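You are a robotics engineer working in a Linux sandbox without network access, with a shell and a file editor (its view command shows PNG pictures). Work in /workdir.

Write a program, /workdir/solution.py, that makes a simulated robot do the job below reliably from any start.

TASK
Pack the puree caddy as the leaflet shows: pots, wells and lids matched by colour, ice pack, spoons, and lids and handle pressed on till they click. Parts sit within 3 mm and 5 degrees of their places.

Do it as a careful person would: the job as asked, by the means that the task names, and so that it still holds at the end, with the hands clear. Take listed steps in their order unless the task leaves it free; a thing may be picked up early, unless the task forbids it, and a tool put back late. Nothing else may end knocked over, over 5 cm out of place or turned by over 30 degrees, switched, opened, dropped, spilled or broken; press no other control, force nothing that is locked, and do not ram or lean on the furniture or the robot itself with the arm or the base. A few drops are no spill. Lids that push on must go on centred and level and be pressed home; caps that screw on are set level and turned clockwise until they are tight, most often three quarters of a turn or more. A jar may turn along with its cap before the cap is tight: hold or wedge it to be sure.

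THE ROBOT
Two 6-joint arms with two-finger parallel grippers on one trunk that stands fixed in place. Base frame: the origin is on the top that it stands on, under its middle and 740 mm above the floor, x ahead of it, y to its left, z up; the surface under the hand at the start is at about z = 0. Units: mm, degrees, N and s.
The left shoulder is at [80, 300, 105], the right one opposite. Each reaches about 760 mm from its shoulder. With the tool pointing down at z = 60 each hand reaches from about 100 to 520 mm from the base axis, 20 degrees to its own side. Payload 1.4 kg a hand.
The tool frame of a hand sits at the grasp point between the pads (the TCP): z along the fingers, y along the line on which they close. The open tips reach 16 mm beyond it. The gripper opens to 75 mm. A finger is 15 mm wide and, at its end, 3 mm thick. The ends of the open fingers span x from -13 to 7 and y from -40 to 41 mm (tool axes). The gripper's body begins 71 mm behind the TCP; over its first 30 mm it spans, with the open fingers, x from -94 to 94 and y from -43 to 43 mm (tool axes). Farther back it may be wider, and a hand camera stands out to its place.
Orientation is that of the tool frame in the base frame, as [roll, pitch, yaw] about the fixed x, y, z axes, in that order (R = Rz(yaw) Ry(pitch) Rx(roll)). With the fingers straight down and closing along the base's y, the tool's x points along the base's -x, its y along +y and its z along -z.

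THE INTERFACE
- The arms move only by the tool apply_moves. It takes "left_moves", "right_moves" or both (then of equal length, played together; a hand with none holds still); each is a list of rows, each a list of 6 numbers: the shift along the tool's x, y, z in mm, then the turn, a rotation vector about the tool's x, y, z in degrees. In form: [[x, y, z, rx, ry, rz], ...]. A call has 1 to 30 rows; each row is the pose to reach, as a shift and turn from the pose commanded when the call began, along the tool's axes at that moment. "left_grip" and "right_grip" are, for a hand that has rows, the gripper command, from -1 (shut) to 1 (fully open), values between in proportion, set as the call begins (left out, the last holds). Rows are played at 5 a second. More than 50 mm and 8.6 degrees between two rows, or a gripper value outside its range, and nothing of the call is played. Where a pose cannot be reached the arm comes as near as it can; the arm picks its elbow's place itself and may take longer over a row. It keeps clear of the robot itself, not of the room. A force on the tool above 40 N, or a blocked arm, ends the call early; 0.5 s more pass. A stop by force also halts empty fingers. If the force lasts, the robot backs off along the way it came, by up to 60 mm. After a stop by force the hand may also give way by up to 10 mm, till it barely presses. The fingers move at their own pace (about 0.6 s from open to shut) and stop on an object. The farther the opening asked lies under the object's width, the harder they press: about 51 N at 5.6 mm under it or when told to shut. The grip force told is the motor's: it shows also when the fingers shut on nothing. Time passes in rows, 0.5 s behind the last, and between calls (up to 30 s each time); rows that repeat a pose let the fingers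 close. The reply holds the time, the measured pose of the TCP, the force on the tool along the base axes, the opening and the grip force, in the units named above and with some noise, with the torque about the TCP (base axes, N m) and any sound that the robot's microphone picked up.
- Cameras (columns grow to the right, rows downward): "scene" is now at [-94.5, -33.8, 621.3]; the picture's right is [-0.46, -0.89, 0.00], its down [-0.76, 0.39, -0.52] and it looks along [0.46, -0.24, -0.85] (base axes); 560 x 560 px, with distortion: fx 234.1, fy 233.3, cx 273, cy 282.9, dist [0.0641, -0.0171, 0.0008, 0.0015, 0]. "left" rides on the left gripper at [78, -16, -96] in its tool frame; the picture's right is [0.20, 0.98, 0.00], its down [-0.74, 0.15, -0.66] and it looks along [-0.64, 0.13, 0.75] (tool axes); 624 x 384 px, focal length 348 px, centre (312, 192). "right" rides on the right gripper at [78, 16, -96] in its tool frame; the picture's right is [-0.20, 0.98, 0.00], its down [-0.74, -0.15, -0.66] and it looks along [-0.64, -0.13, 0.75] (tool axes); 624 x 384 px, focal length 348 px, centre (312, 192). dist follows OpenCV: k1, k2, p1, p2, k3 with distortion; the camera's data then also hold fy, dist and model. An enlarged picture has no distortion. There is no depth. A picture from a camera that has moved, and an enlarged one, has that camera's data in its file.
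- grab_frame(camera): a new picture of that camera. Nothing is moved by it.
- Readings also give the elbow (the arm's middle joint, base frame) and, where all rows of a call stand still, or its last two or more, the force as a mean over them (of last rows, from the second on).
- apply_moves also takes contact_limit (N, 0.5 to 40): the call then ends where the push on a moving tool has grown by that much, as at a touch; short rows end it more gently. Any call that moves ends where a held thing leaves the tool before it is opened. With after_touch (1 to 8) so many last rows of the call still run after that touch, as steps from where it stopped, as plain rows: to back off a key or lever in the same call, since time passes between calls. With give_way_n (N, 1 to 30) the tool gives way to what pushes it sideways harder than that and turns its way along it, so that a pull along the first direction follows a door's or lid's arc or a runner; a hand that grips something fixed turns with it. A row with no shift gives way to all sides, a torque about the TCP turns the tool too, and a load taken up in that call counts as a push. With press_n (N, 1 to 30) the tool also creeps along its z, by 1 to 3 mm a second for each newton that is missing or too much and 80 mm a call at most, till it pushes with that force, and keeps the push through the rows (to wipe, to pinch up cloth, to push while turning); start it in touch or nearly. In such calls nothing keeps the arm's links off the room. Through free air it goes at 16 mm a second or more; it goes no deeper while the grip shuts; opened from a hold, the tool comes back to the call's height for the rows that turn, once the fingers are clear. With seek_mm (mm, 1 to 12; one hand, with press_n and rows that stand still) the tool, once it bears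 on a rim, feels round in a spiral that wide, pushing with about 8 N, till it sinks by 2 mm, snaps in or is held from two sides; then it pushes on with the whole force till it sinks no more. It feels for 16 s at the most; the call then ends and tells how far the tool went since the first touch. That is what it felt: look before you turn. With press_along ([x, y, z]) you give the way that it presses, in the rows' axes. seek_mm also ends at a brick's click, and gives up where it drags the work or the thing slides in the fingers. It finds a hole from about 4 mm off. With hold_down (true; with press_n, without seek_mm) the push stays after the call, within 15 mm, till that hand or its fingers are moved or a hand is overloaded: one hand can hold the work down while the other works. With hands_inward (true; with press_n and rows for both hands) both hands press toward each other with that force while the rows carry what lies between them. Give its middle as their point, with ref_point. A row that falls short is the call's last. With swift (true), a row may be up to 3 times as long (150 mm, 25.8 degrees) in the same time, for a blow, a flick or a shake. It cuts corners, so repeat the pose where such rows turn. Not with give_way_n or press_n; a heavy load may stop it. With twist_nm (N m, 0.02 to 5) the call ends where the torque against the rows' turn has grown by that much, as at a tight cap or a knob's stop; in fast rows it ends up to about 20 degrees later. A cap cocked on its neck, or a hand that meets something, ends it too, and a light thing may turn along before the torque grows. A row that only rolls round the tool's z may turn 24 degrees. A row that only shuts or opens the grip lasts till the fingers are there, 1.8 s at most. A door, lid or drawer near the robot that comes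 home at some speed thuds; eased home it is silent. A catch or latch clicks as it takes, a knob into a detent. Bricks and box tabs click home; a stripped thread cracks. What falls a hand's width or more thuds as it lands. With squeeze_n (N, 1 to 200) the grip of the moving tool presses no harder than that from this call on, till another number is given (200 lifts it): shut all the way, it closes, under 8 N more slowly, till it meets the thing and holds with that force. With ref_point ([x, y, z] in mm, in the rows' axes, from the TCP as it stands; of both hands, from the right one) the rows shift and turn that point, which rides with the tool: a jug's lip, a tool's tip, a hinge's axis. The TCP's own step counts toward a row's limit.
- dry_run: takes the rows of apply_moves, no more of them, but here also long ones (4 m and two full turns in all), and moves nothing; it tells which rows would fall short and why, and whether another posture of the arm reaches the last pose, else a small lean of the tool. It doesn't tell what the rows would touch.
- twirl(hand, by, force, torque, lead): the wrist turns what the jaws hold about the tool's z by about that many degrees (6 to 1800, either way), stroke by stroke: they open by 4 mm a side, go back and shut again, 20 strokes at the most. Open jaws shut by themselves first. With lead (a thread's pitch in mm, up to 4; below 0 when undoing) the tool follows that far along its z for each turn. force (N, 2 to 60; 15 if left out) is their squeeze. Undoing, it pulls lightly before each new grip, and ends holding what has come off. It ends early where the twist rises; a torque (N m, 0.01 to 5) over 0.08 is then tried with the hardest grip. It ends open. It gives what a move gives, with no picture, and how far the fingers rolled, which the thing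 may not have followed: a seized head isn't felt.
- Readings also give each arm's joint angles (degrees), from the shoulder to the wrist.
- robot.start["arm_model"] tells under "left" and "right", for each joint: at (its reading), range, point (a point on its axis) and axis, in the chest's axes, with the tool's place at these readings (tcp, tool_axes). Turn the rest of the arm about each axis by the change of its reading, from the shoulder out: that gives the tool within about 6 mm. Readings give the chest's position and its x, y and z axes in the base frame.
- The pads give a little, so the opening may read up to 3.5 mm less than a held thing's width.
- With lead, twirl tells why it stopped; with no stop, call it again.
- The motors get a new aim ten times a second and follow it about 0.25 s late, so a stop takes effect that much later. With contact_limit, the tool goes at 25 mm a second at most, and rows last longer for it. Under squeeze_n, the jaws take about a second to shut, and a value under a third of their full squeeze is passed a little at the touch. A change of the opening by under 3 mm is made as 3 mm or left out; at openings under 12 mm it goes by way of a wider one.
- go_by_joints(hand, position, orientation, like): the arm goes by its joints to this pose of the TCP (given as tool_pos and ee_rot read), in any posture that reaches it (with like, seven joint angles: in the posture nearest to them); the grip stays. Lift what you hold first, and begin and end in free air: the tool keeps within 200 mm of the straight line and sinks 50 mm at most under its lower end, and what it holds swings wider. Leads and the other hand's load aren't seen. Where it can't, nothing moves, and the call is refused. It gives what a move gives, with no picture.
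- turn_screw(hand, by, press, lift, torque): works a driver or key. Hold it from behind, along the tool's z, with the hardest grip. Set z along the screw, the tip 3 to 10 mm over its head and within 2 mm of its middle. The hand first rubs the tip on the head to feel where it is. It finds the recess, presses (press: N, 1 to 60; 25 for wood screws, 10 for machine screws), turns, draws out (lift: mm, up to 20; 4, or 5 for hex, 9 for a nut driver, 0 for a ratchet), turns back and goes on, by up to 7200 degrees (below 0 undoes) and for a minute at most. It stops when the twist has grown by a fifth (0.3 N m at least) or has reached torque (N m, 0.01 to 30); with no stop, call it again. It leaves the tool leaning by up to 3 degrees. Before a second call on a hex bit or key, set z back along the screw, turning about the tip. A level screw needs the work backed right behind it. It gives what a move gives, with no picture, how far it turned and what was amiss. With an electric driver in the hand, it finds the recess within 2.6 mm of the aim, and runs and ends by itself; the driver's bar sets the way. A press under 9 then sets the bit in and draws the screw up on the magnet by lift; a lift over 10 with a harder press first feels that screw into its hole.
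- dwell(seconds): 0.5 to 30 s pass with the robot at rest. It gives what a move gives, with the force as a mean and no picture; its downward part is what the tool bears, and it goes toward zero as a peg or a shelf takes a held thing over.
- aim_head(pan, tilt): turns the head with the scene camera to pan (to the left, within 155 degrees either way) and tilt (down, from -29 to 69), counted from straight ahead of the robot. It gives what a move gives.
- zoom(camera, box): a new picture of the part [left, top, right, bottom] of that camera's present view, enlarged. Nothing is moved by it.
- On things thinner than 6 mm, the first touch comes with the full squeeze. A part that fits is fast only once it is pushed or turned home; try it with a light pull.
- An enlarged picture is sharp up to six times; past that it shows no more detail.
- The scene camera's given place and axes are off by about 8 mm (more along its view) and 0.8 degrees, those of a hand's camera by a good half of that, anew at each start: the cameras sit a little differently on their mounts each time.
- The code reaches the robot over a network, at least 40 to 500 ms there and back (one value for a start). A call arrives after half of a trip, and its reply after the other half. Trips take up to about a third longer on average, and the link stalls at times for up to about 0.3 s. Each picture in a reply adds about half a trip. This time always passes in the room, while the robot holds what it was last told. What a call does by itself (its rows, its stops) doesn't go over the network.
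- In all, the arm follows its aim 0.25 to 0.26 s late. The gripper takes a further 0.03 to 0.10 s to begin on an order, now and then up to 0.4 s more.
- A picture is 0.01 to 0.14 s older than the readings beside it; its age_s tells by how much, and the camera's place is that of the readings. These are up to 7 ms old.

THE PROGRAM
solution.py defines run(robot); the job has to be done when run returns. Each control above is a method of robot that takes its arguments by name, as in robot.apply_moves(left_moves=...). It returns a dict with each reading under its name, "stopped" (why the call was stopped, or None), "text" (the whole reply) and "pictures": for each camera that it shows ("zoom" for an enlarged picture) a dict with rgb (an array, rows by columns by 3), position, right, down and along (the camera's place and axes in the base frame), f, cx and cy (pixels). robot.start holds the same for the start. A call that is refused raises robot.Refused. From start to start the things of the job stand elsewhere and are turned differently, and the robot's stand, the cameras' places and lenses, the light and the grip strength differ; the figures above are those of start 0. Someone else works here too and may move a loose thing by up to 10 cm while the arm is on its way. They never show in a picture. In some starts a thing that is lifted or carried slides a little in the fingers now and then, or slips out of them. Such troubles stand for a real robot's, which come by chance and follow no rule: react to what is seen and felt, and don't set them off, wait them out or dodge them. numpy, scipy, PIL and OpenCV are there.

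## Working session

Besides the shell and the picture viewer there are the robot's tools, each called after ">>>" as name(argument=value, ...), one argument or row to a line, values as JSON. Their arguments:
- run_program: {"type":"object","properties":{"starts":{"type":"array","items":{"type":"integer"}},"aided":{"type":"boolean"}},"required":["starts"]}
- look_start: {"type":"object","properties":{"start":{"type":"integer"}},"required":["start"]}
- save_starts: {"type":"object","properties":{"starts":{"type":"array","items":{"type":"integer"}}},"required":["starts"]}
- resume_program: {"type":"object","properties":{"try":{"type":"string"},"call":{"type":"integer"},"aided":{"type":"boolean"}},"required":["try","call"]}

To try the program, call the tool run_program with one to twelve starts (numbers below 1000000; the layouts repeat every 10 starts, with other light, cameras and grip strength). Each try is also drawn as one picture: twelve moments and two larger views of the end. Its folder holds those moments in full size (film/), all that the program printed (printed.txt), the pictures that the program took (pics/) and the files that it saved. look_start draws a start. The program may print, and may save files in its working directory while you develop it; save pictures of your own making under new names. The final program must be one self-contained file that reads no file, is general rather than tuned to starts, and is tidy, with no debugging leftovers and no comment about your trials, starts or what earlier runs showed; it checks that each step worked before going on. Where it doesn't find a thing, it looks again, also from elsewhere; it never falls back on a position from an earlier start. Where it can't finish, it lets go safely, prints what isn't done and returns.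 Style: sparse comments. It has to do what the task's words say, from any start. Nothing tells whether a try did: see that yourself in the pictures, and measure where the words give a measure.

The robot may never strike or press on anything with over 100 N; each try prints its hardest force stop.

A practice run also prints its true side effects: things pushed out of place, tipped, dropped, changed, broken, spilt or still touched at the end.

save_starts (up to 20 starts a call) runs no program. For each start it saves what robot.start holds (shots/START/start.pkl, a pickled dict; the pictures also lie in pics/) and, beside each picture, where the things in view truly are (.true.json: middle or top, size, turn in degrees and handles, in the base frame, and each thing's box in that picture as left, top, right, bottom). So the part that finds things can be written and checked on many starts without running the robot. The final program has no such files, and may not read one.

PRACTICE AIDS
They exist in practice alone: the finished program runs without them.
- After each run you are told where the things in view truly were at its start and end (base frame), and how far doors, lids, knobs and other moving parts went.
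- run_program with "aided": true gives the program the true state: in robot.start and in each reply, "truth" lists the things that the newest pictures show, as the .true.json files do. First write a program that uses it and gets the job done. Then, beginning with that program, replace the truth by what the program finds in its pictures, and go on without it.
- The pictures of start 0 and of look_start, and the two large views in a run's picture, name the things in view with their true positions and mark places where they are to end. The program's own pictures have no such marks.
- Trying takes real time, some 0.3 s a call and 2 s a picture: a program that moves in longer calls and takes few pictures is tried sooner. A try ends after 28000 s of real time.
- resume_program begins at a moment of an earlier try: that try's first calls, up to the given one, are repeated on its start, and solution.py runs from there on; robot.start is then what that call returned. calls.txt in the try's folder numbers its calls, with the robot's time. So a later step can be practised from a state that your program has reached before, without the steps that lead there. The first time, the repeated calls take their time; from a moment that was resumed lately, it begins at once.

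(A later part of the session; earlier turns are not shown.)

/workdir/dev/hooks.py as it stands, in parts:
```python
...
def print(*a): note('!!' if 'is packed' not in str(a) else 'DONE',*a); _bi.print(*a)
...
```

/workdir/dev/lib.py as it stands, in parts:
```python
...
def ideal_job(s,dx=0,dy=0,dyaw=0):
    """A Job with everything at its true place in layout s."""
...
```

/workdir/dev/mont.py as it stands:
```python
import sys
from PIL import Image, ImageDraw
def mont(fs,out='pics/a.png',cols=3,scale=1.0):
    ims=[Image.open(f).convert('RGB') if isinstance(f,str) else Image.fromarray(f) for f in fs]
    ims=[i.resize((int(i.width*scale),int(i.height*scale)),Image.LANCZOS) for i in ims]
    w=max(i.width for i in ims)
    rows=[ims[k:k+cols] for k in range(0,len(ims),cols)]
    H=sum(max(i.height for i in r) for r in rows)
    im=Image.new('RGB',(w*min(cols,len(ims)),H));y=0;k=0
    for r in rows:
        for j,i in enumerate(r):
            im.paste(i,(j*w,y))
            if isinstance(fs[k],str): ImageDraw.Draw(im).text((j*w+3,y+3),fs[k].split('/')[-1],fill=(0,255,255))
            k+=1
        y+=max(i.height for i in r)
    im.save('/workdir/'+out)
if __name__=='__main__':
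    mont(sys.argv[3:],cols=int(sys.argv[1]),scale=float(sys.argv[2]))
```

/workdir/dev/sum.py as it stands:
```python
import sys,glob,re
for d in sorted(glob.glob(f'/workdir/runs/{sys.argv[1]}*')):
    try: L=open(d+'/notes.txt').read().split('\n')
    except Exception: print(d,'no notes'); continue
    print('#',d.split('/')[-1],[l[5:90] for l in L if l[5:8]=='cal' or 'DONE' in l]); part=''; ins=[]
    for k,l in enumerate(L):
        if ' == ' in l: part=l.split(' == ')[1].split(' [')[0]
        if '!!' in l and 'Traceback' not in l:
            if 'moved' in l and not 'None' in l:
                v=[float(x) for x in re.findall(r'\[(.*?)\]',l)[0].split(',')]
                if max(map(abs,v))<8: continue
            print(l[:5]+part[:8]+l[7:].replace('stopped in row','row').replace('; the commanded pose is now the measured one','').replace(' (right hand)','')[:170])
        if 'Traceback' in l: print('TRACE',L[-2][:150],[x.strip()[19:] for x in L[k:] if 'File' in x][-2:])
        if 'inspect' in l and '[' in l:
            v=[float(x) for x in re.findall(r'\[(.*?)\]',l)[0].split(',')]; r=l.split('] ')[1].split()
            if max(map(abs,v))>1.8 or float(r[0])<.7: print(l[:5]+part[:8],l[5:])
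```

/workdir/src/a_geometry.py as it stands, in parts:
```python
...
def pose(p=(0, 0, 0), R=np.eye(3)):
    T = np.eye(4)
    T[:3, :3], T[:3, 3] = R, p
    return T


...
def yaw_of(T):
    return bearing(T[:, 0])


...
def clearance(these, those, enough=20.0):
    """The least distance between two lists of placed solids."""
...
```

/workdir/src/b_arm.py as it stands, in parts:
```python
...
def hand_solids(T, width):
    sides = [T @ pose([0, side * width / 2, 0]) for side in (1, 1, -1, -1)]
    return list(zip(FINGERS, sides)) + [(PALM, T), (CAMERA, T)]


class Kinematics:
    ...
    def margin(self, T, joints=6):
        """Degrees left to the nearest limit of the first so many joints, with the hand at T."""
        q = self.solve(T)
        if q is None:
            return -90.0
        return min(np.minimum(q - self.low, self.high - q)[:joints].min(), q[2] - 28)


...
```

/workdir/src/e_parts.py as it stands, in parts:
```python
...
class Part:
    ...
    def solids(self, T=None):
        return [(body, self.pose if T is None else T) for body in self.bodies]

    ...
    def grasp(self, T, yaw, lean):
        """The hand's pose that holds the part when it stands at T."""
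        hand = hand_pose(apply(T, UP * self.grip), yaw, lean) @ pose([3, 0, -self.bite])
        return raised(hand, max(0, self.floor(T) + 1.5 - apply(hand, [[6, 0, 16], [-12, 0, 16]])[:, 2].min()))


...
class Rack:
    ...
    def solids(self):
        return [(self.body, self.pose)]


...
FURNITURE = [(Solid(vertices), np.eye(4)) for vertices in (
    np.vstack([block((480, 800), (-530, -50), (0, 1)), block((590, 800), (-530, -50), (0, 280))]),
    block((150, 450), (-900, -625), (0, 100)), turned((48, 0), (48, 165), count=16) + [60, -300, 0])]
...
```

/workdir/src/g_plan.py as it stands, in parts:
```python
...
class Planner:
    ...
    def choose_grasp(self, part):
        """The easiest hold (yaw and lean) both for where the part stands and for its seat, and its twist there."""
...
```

View /workdir/runs/055_start709/film.png

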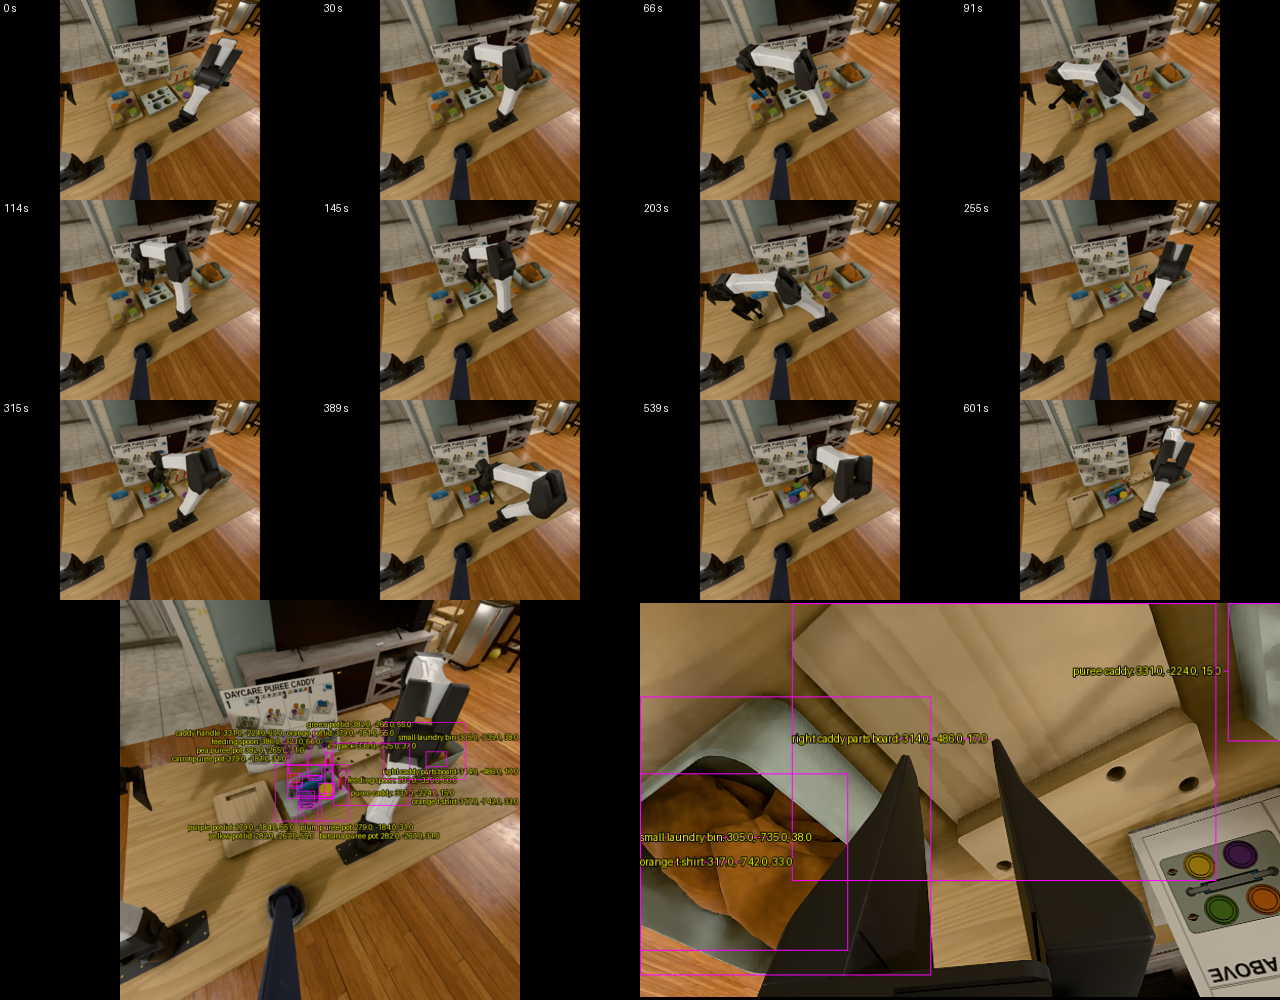

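```bash
cd /workdir/dev && cat > t_end.py <<'P'
import numpy as np
# caddy; carrot, pea, plum, banana; ice; near spoon, far spoon; handle  (x, y, yaw)
E={700:[(284,-241,-91),(334,-200,-95),(333,-284,-92),(235,-199,-90),(232,-282,-92),(283,-241,-91),(229,-340,-91),(333,-343,-92),(284,-241,-91)],
701:[(279,-238,-95),(332,-200,-94),(325,-284,-95),(231,-193,-95),(226,-275,-95),(278,-238,-95),(218,-334,-95),(322,-342,-95),(279,-238,-95)],
702:[(288,-231,-93),(339,-192,-93),(336,-275,-92),(239,-188,-94),(236,-271,-94),(288,-232,-93),(230,-329,-93),(334,-333,-94),(288,-231,-93)],
704:[(262,-243,-89),(311,-200,-90),(312,-285,-86),(211,-202,-92),(212,-286,-90),(262,-243,-89),(210,-343,-89),(315,-342,-92),(262,-243,-89)],
705:[(284,-240,-93),(335,-200,-92),(331,-284,-93),(235,-196,-93),(231,-280,-92),(284,-240,-93),(227,-337,-92),(331,-343,-93),(284,-240,-93)],
706:[(293,-243,-90),(343,-201,-89),(343,-285,-90),(243,-201,-92),(243,-285,-88),(293,-242,-89),(241,-343,-89),(345,-342,-90),(293,-243,-89)],
708:[(288,-237,-95),(341,-200,-94),(335,-283,-96),(241,-192,-95),(236,-275,-94),(289,-237,-95),(228,-333,-95),(332,-342,-94),(288,-237,-95)],
709:[(331,-224,-88),(379,-181,-88),(382,-265,-89),(279,-184,-89),(282,-267,-89),(330,-225,-88),(283,-325,-89),(386,-323,-88),(331,-224,-88)],
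711:[(279,-238,-95),(331,-199,-94),(325,-283,-95),(232,-193,-95),(225,-275,-95),(278,-238,-95),(219,-333,-94),(322,-342,-96),(279,-238,-95)],
712:[(288,-231,-93),(339,-191,-92),(336,-276,-94),(240,-187,-94),(236,-271,-96),(288,-232,-93),(230,-328,-93),(334,-334,-93),(288,-231,-93)]}
seats=np.array([(-42,50),(42,50),(-42,-50),(42,-50),(0,0),(100,-52),(100,52),(0,0)])
for s,e in E.items():
    e=np.array(e,float); a=np.radians(e[0,2]); R=np.array([[np.cos(a),-np.sin(a)],[np.sin(a),np.cos(a)]])
    d=np.linalg.norm(e[1:,:2]-e[0,:2]-seats@R.T,axis=1)
    print(s,'worst mm',d.max().round(1),'worst deg',abs(e[1:,2]-e[0,2]).max())
P
python3 t_end.py
cat > t_spoon.py <<'P'
from lib import *
rng=np.random.default_rng(0)
for s in (0,1,3):
  for name in ('near spoon',):
    out=[]
    for d in [(0,0,0),(2,0,0),(4,0,0),(6,0,0),(8,0,0),(-6,0,0),(0,5,0),(0,-5,0),(0,0,2),(0,0,-2)]:
        j=ideal_job(s); S=j.sight; j.arm.meets_body=lambda T:False
        sp=[p for p in S.parts if isinstance(p,Spoon)]
        sp[1].pose,sp[0].pose=sorted((sp[0].pose,sp[1].pose),key=lambda T:norm(T[:3,3]-j.arm.kin.base))
        for p in S.parts[:10]: p.pose=S.caddy@p.seat; p.packed=True
        p=j.P[name]; p.pose=pose(d)@p.pose
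        side,tw=j.plan.choose_grasp(p)
        if side is None: out.append((d,None)); continue
        around=S.solids(p)+FURNITURE
        T=p.grasp(p.pose,*side); U=p.grasp(S.caddy@p.seat,yaw_of(S.caddy)+side[0]-yaw_of(p.pose)+tw,side[1])
        out.append((d,round(side[0]),side[1],tw,*[round(x,1) for x in (clearance(hand_solids(T,21),around),j.arm.kin.margin(T),clearance(hand_solids(U,21),around),j.arm.kin.margin(U))]))
    print(s,name); [print('   ',*o) for o in out]
P
python3 t_spoon.py
```

```text
700 worst mm 1.7 worst deg 4.0
701 worst mm 2.2 worst deg 1.0
702 worst mm 2.0 worst deg 1.0
704 worst mm 2.0 worst deg 3.0
705 worst mm 1.4 worst deg 1.0
706 worst mm 1.0 worst deg 2.0
708 worst mm 1.6 worst deg 1.0
709 worst mm 1.4 worst deg 1.0
711 worst mm 2.1 worst deg 1.0
712 worst mm 1.3 worst deg 3.0
0 near spoon
    (0, 0, 0) -90 15 0 10.9 15.2 20.0 11.9
    (2, 0, 0) -90 20 0 9.0 17.1 20.0 11.2
    (4, 0, 0) -90 20 0 7.1 16.9 20.0 11.2
    (6, 0, 0) -90 20 0 5.3 16.8 20.0 11.2
    (8, 0, 0) -90 20 0 3.4 16.6 20.0 11.2
    (-6, 0, 0) -90 15 0 16.6 15.7 20.0 11.9
    (0, 5, 0) -90 15 0 11.3 15.2 20.0 11.9
    (0, -5, 0) -90 15 0 10.5 15.3 20.0 11.9
    (0, 0, 2) -90 20 0 11.5 16.8 20.0 11.2
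    (0, 0, -2) -90 15 0 10.3 15.7 20.0 11.9
1 near spoon
    (0, 0, 0) -90 15 0 10.9 15.2 20.0 9.3
    (2, 0, 0) -90 15 0 9.0 15.0 20.0 9.3
    (4, 0, 0) -90 15 0 7.1 14.9 20.0 9.3
    (6, 0, 0) -90 15 0 5.2 14.7 20.0 9.3
    (8, 0, 0) -90 15 0 3.3 14.5 20.0 9.3
    (-6, 0, 0) -90 15 0 16.6 15.7 20.0 9.3
    (0, 5, 0) -90 15 0 11.3 15.2 20.0 9.3
    (0, -5, 0) -90 15 0 10.5 15.3 20.0 9.3
    (0, 0, 2) -90 15 0 11.5 14.8 20.0 9.3
    (0, 0, -2) -90 15 0 10.3 15.7 20.0 9.3
3 near spoon
    (0, 0, 0) -87 15 0 10.9 17.6 20.0 10.3
    (2, 0, 0) -87 15 0 9.0 17.5 20.0 10.3
    (4, 0, 0) -87 15 0 7.1 17.4 20.0 10.3
    (6, 0, 0) -87 15 0 5.2 17.2 20.0 10.3
    (8, 0, 0) -87 15 0 3.3 17.1 20.0 10.3
    (-6, 0, 0) -87 15 0 16.6 18.0 20.0 10.3
    (0, 5, 0) -87 15 0 11.0 17.5 20.0 10.3
    (0, -5, 0) -87 15 0 10.7 17.7 20.0 10.3
    (0, 0, 2) -87 15 0 11.5 17.2 20.0 10.3
    (0, 0, -2) -87 15 0 10.3 18.1 20.0 10.3
```

```bash
cd /workdir && for r in 044_start603 044_start607; do ls runs/$r | tr '\n' ' '; echo; done; python3 dev/sum.py 044 | grep -v measure_held | grep -B3 -A4 "no room" | cut -c1-200; grep -n -E "dry_run" runs/055_start711/calls.txt | tail -30 | cut -c1-120
```

```text
calls.txt film film.png gaps.pkl notes.txt pics printed.txt solution.py views.pkl 
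calls.txt film film.png gaps.pkl notes.txt pics printed.txt solution.py views.pkl 
# 044_start602 ['cal [278.7,-234.7,30.] -93.30 16 [-6.5,-0.1]', 'DONE The caddy is packed.']
# 044_start603 ['cal [264.4,-229.1,30.] -88.72 16 [-8.4,10.9]', 'DONE The caddy is packed.']
 361 green li moved near spoon [10.,1.,-0.3,0.]
 648 far spoo Trying again: there is no room to take the near spoon.
 651 far spoo SHORT move [' row 2 (row 2: joint 4 at its end (1 is at the shoulder); short by 10.0 mm and 0.0 degrees)'] [319.6,-297.8,175.1,1.2,-14.4,-88.5]
# 044_start604 ['cal [262.5,-242.3,30.] -89.57 16 [-3.3,-8.2]', 'DONE The caddy is packed.']
 490 far spoo lower False [-3.9,-0.7,23.2,0.,0.3,-0.1] [0.5,1.9,17.7]
# 044_start605 ['cal [276.3,-237.6,30.] -92.48 16 [4.4,8.1]', 'DONE The caddy is packed.']
# 044_start607 ['cal [299.4,-227.2,30.] -96.23 16 [8.6,-2.]', 'DONE The caddy is packed.']
 270 green li moved far spoon [10.5,-7.3,-0.3,0.]
 270 green li moved near spoon [9.,-2.4,-0.2,0.]
 455 ice pack Trying again: there is no room to take the far spoon.
 532 near spo Trying again: the near spoon is not between the fingers.
# 044_start609 ['cal [272.1,-230.4,30.] -87.80 16 [-3.,15.2]', 'DONE The caddy is packed.']
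 109 carrot p   inspect [-0.2,-0.,-2.,0.3,0.,0.] 0.99 180.00
 277 green li STOP row 5: the force on the tool changed by as much as was asked; the commanded pose now l [316.7,-444.4,38.2] [-0.7,-0.6,4.7] 69.90
130:130 185.5 s dry_run
134:134 191.5 s dry_run
174:174 244.0 s dry_run
282:282 395.9 s dry_run
283:283 396.3 s dry_run
287:287 401.2 s dry_run
288:288 401.5 s dry_run
322:322 447.3 s dry_run
450:450 631.5 s dry_run
```

>>> run_program(
  starts=[713,717,723,727,733,737],
)

```text
start 713: the simulator could not run this start; take another

start 717: the program ran to its end; ended at 554 s after 521 calls; force stops 0; side effects: none; picture: runs/056_start717/film.png
truly, at the start (base frame, mm): puree caddy middle [290.0, -225.0, 15.0], turned -96.0 degrees; carrot puree pot middle [330.0, 66.0, 39.0], turned -116.0 degrees; pea puree pot middle [244.0, -29.0, 39.0], turned -96.0 degrees; plum puree pot middle [329.0, -30.0, 39.0], turned -76.0 degrees; banana puree pot middle [245.0, 67.0, 39.0], turned -56.0 degrees; ice pack middle [429.0, 16.0, 35.0], turned -91.0 degrees; feeding spoon middle [376.0, -431.0, 71.0], turned -89.0 degrees; feeding spoon middle [378.0, -511.0, 71.0], turned -89.0 degrees; orange pot lid middle [223.0, -522.0, 15.0], turned -89.0 degrees; green pot lid middle [306.0, -425.0, 15.0], turned -89.0 degrees; purple pot lid middle [221.0, -426.0, 15.0], turned -89.0 degrees; yellow pot lid middle [308.0, -521.0, 15.0], turned -89.0 degrees; caddy handle middle [419.0, -471.0, 70.0], turned -89.0 degrees; right caddy parts board middle [307.0, -473.0, 17.0], turned -89.0 degrees; small laundry bin middle [305.0, -735.0, 38.0], turned -90.0 degrees; orange t-shirt middle [317.0, -742.0, 33.0], its own corners (two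 of the hem, then the upper outer ends) [[262.0, -773.0, 6.0], [273.0, -707.0, 6.0], [298.0, -658.0, 8.0], [345.0, -766.0, 5.0]], the middle of its top edge [317.0, -680.0, 31.0], 21% lying open
truly, at the end (base frame, mm): puree caddy middle [290.0, -226.0, 15.0], turned -96.0 degrees; carrot puree pot middle [343.0, -188.0, 31.0], turned -96.0 degrees; pea puree pot middle [335.0, -273.0, 31.0], turned -97.0 degrees; plum puree pot middle [245.0, -178.0, 31.0], turned -97.0 degrees; banana puree pot middle [236.0, -262.0, 31.0], turned -96.0 degrees; ice pack middle [290.0, -225.0, 37.0], turned -95.0 degrees; feeding spoon middle [228.0, -320.0, 66.0], turned -96.0 degrees; feeding spoon middle [332.0, -331.0, 66.0], turned -97.0 degrees; orange pot lid middle [343.0, -188.0, 55.0], turned -49.0 degrees; green pot lid middle [335.0, -273.0, 55.0], turned -69.0 degrees; purple pot lid middle [245.0, -178.0, 55.0], turned -49.0 degrees; yellow pot lid middle [236.0, -262.0, 55.0], turned -109.0 degrees; caddy handle middle [290.0, -226.0, 67.0], turned -96.0 degrees; right caddy parts board middle [307.0, -473.0, 17.0], turned -89.0 degrees; small laundry bin middle [305.0, -735.0, 38.0], turned -90.0 degrees; orange t-shirt middle [317.0, -742.0, 33.0], its own corners (two of the hem, then the upper outer ends) [[262.0, -773.0, 6.0], [273.0, -707.0, 6.0], [298.0, -658.0, 8.0], [345.0, -766.0, 5.0]], the middle of its top edge [317.0, -680.0, 31.0], 21% lying open
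The caddy is packed.

start 723: the simulator could not run this start; take another

start 727: the simulator could not run this start; take another

start 733: the program ran to its end; ended at 657 s after 586 calls; force stops 0; side effects: none; picture: runs/056_start733/film.png
truly, at the start (base frame, mm): puree caddy middle [266.0, -226.0, 15.0], turned -88.0 degrees; carrot puree pot middle [330.0, 77.0, 39.0], turned -110.0 degrees; pea puree pot middle [253.0, -26.0, 39.0], turned -90.0 degrees; plum puree pot middle [338.0, -19.0, 39.0], turned -70.0 degrees; banana puree pot middle [245.0, 70.0, 39.0], turned -50.0 degrees; ice pack middle [434.0, 37.0, 35.0], turned -85.0 degrees; feeding spoon middle [375.0, -442.0, 71.0], turned -87.0 degrees; feeding spoon middle [379.0, -522.0, 71.0], turned -87.0 degrees; orange pot lid middle [225.0, -539.0, 15.0], turned -87.0 degrees; green pot lid middle [304.0, -438.0, 15.0], turned -87.0 degrees; purple pot lid middle [220.0, -443.0, 15.0], turned -87.0 degrees; yellow pot lid middle [310.0, -534.0, 15.0], turned -87.0 degrees; caddy handle middle [419.0, -480.0, 70.0], turned -87.0 degrees; right caddy parts board middle [307.0, -486.0, 17.0], turned -87.0 degrees; small laundry bin middle [305.0, -735.0, 38.0], turned -90.0 degrees; orange t-shirt middle [317.0, -742.0, 33.0], its own corners (two of the hem, then the upper outer ends) [[262.0, -773.0, 6.0], [273.0, -707.0, 6.0], [298.0, -658.0, 8.0], [345.0, -766.0, 5.0]], the middle of its top edge [317.0, -680.0, 31.0], 21% lying open
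truly, at the end (base frame, mm): puree caddy middle [266.0, -226.0, 15.0], turned -88.0 degrees; carrot puree pot middle [314.0, -182.0, 31.0], turned -88.0 degrees; pea puree pot middle [317.0, -267.0, 31.0], turned -89.0 degrees; plum puree pot middle [216.0, -185.0, 31.0], turned -90.0 degrees; banana puree pot middle [218.0, -269.0, 31.0], turned -89.0 degrees; ice pack middle [267.0, -226.0, 37.0], turned -89.0 degrees; feeding spoon middle [217.0, -328.0, 66.0], turned -89.0 degrees; feeding spoon middle [321.0, -324.0, 66.0], turned -88.0 degrees; orange pot lid middle [314.0, -182.0, 55.0], turned -9.0 degrees; green pot lid middle [317.0, -267.0, 55.0], turned -46.0 degrees; purple pot lid middle [216.0, -185.0, 55.0], turned -27.0 degrees; yellow pot lid middle [218.0, -269.0, 55.0], turned -106.0 degrees; caddy handle middle [266.0, -226.0, 67.0], turned -88.0 degrees; right caddy parts board middle [307.0, -486.0, 17.0], turned -87.0 degrees; small laundry bin middle [305.0, -735.0, 38.0], turned -90.0 degrees; orange t-shirt middle [317.0, -742.0, 33.0], its own corners (two of the hem, then the upper outer ends) [[262.0, -773.0, 6.0], [273.0, -707.0, 6.0], [298.0, -658.0, 8.0], [345.0, -766.0, 5.0]], the middle of its top edge [317.0, -680.0, 31.0], 21% lying open
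Trying again: stopped in row 5 (right hand): the force on the tool changed by as much as was asked; the commanded pose now lies on the row's line, as far along as the tool got.
The caddy is packed.

start 737: the program ran to its end; ended at 612 s after 531 calls; force stops 0; side effects: none; picture: runs/056_start737/film.png
truly, at the start (base frame, mm): puree caddy middle [290.0, -225.0, 15.0], turned -96.0 degrees; carrot puree pot middle [330.0, 66.0, 39.0], turned -116.0 degrees; pea puree pot middle [244.0, -29.0, 39.0], turned -96.0 degrees; plum puree pot middle [329.0, -30.0, 39.0], turned -76.0 degrees; banana puree pot middle [245.0, 67.0, 39.0], turned -56.0 degrees; ice pack middle [429.0, 16.0, 35.0], turned -91.0 degrees; feeding spoon middle [376.0, -431.0, 71.0], turned -89.0 degrees; feeding spoon middle [378.0, -511.0, 71.0], turned -89.0 degrees; orange pot lid middle [223.0, -522.0, 15.0], turned -89.0 degrees; green pot lid middle [306.0, -425.0, 15.0], turned -89.0 degrees; purple pot lid middle [221.0, -426.0, 15.0], turned -89.0 degrees; yellow pot lid middle [308.0, -521.0, 15.0], turned -89.0 degrees; caddy handle middle [419.0, -471.0, 70.0], turned -89.0 degrees; right caddy parts board middle [307.0, -473.0, 17.0], turned -89.0 degrees; small laundry bin middle [305.0, -735.0, 38.0], turned -90.0 degrees; orange t-shirt middle [317.0, -742.0, 33.0], its own corners (two of the hem, then the upper outer ends) [[262.0, -773.0, 6.0], [273.0, -707.0, 6.0], [298.0, -658.0, 8.0], [345.0, -766.0, 5.0]], the middle of its top edge [317.0, -680.0, 31.0], 21% lying open
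truly, at the end (base frame, mm): puree caddy middle [290.0, -226.0, 15.0], turned -96.0 degrees; carrot puree pot middle [343.0, -188.0, 31.0], turned -96.0 degrees; pea puree pot middle [335.0, -273.0, 31.0], turned -95.0 degrees; plum puree pot middle [244.0, -180.0, 31.0], turned -96.0 degrees; banana puree pot middle [236.0, -262.0, 31.0], turned -95.0 degrees; ice pack middle [290.0, -226.0, 37.0], turned -95.0 degrees; feeding spoon middle [228.0, -320.0, 66.0], turned -96.0 degrees; feeding spoon middle [332.0, -331.0, 66.0], turned -99.0 degrees; orange pot lid middle [343.0, -188.0, 55.0], turned -69.0 degrees; green pot lid middle [335.0, -273.0, 55.0], turned -49.0 degrees; purple pot lid middle [244.0, -180.0, 55.0], turned 11.0 degrees; yellow pot lid middle [236.0, -262.0, 55.0], turned -85.0 degrees; caddy handle middle [290.0, -226.0, 67.0], turned -96.0 degrees; right caddy parts board middle [307.0, -473.0, 17.0], turned -89.0 degrees; small laundry bin middle [305.0, -735.0, 38.0], turned -90.0 degrees; orange t-shirt middle [317.0, -742.0, 33.0], its own corners (two of the hem, then the upper outer ends) [[262.0, -773.0, 6.0], [273.0, -707.0, 6.0], [298.0, -658.0, 8.0], [345.0, -766.0, 5.0]], the middle of its top edge [317.0, -680.0, 31.0], 21% lying open
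The caddy is packed.
```

```bash
cd /workdir && md5sum solution.py dev/final_055.py runs/055_start700/solution.py runs/056_start737/solution.py && cd dev && python3 - <<'P'
import numpy as np
E={717:[(290,-226,-96),(343,-188,-96),(335,-273,-97),(245,-178,-97),(236,-262,-96),(290,-225,-95),(228,-320,-96),(332,-331,-97),(290,-226,-96)],
733:[(266,-226,-88),(314,-182,-88),(317,-267,-89),(216,-185,-90),(218,-269,-89),(267,-226,-89),(217,-328,-89),(321,-324,-88),(266,-226,-88)],
737:[(290,-226,-96),(343,-188,-96),(335,-273,-95),(244,-180,-96),(236,-262,-95),(290,-226,-95),(228,-320,-96),(332,-331,-99),(290,-226,-96)]}
seats=np.array([(-42,50),(42,50),(-42,-50),(42,-50),(0,0),(100,-52),(100,52),(0,0)])
for s,e in E.items():
    e=np.array(e,float); a=np.radians(e[0,2]); R=np.array([[np.cos(a),-np.sin(a)],[np.sin(a),np.cos(a)]])
    d=np.linalg.norm(e[1:,:2]-e[0,:2]-seats@R.T,axis=1)
    print(s,'worst mm',d.max().round(1),'worst deg',abs(e[1:,2]-e[0,2]).max())
P
cd /workdir; cat runs/05[56]_*/printed.txt | sort | uniq -c | cut -c1-150; grep -n "#" solution.py | grep -v -- "-----" | cut -c1-140; ls runs/056_start733/pics | grep png | tail -8
```

```text
6005096c75beda9a72b4c6576be338be  solution.py
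6005096c75beda9a72b4c6576be338be  dev/final_055.py
6005096c75beda9a72b4c6576be338be  runs/055_start700/solution.py
6005096c75beda9a72b4c6576be338be  runs/056_start737/solution.py
717 worst mm 1.8 worst deg 1.0
733 worst mm 1.6 worst deg 2.0
737 worst mm 1.8 worst deg 3.0
     13 The caddy is packed.
      1 Trying again: stopped in row 5 (right hand): the force on the tool changed by as much as was asked; the commanded pose now lies on the row's l
      1 Trying again: the ice pack is not between the fingers.
      2 Trying again: the plum pot slipped out of the fingers.
      2 Trying again: there is no room to take the near spoon.
170:# Sections through a finger: z, the range in x, and its thickness.
187:    # Base height and tilt, offsets of joints 2-6, their sag per N m, the camera's mount.
379:# Hue, its spread and the saturation range, as seen against the caddy's deck.
450:        burnt = (colours[..., 0] > 245) & (hue < 90)  # overexposed red reads too yellow
609:# Where the hand looks at the caddy from to calibrate: shift from its middle, height, yaw and lean.
677:    round = False           # may be held from any side
680:    proof = 0.5             # the share of its outline that confirms it where it is expected
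681:    retakes = 1             # how often it may be taken out again to set it straight
682:    may_tip = 28            # while it is carried
683:    hover = (0, 0, 0)       # where it is lined up, from just over its seat
684:    twists = ((0, 0),)      # turns it may have in its seat, each with a cost
686:    turns = (0,)            # turns at which it is looked for
734:# grip: height of the hold; bite: how far beyond the TCP that lies; depth: how far the part goes into its seat;
735:# foot, sunk: the height it stands at on its board, and how deep in a holder.
786:        turns = range(0, 360, 45 if tilt_of(self.pose) > 170 else 180)  # on its head it can be tipped any way
810:    hover = (-12, 0, 0)  # toward the cameras
823:    hover = (0, 0, 31)  # above the lids
907:BOARDS = 14  # the highest top that parts are laid out on
911:# Kept clear of: the leaflet's stand, the bin beside the work and the arm's own foot.
1194:BACK = pose([10, 0, -55])  # where the hand stands off from a hold
1340:# Where the hand stands while parts are looked for: position and yaw.
1343:# Offsets with which a part is offered to its seat, one after the other.
1353:        self.free = 0        # the force read with nothing touched
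1354:        self.gripped = 0     # how wide the carried part is between the fingers
1355:        self.origin = None   # where it may be put back
1356:        self.spots = []      # where pots have stood
1697:            if part.read_label(views, screens[1:]) is None:  # the caddy hides no label, so it faces away
1764:        except Exception as trouble:  # whatever went wrong, the hand is still to be emptied
595_zoom.png
602_zoom.png
609_zoom.png
610_zoom.png
613_right.png
614_zoom.png
634_right.png
635_zoom.png
```

View /workdir/runs/056_start733/pics/635_zoom.png

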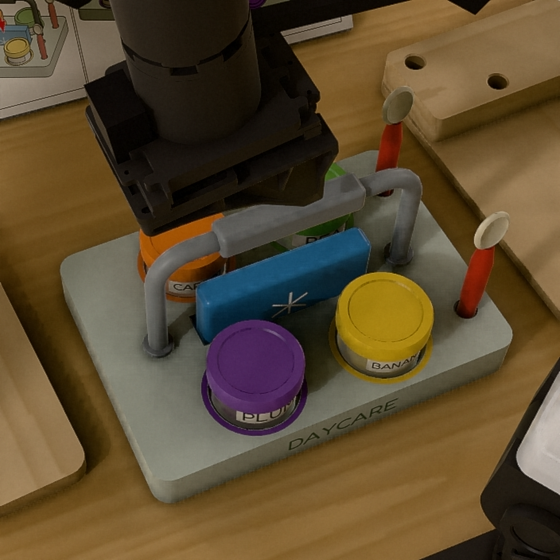

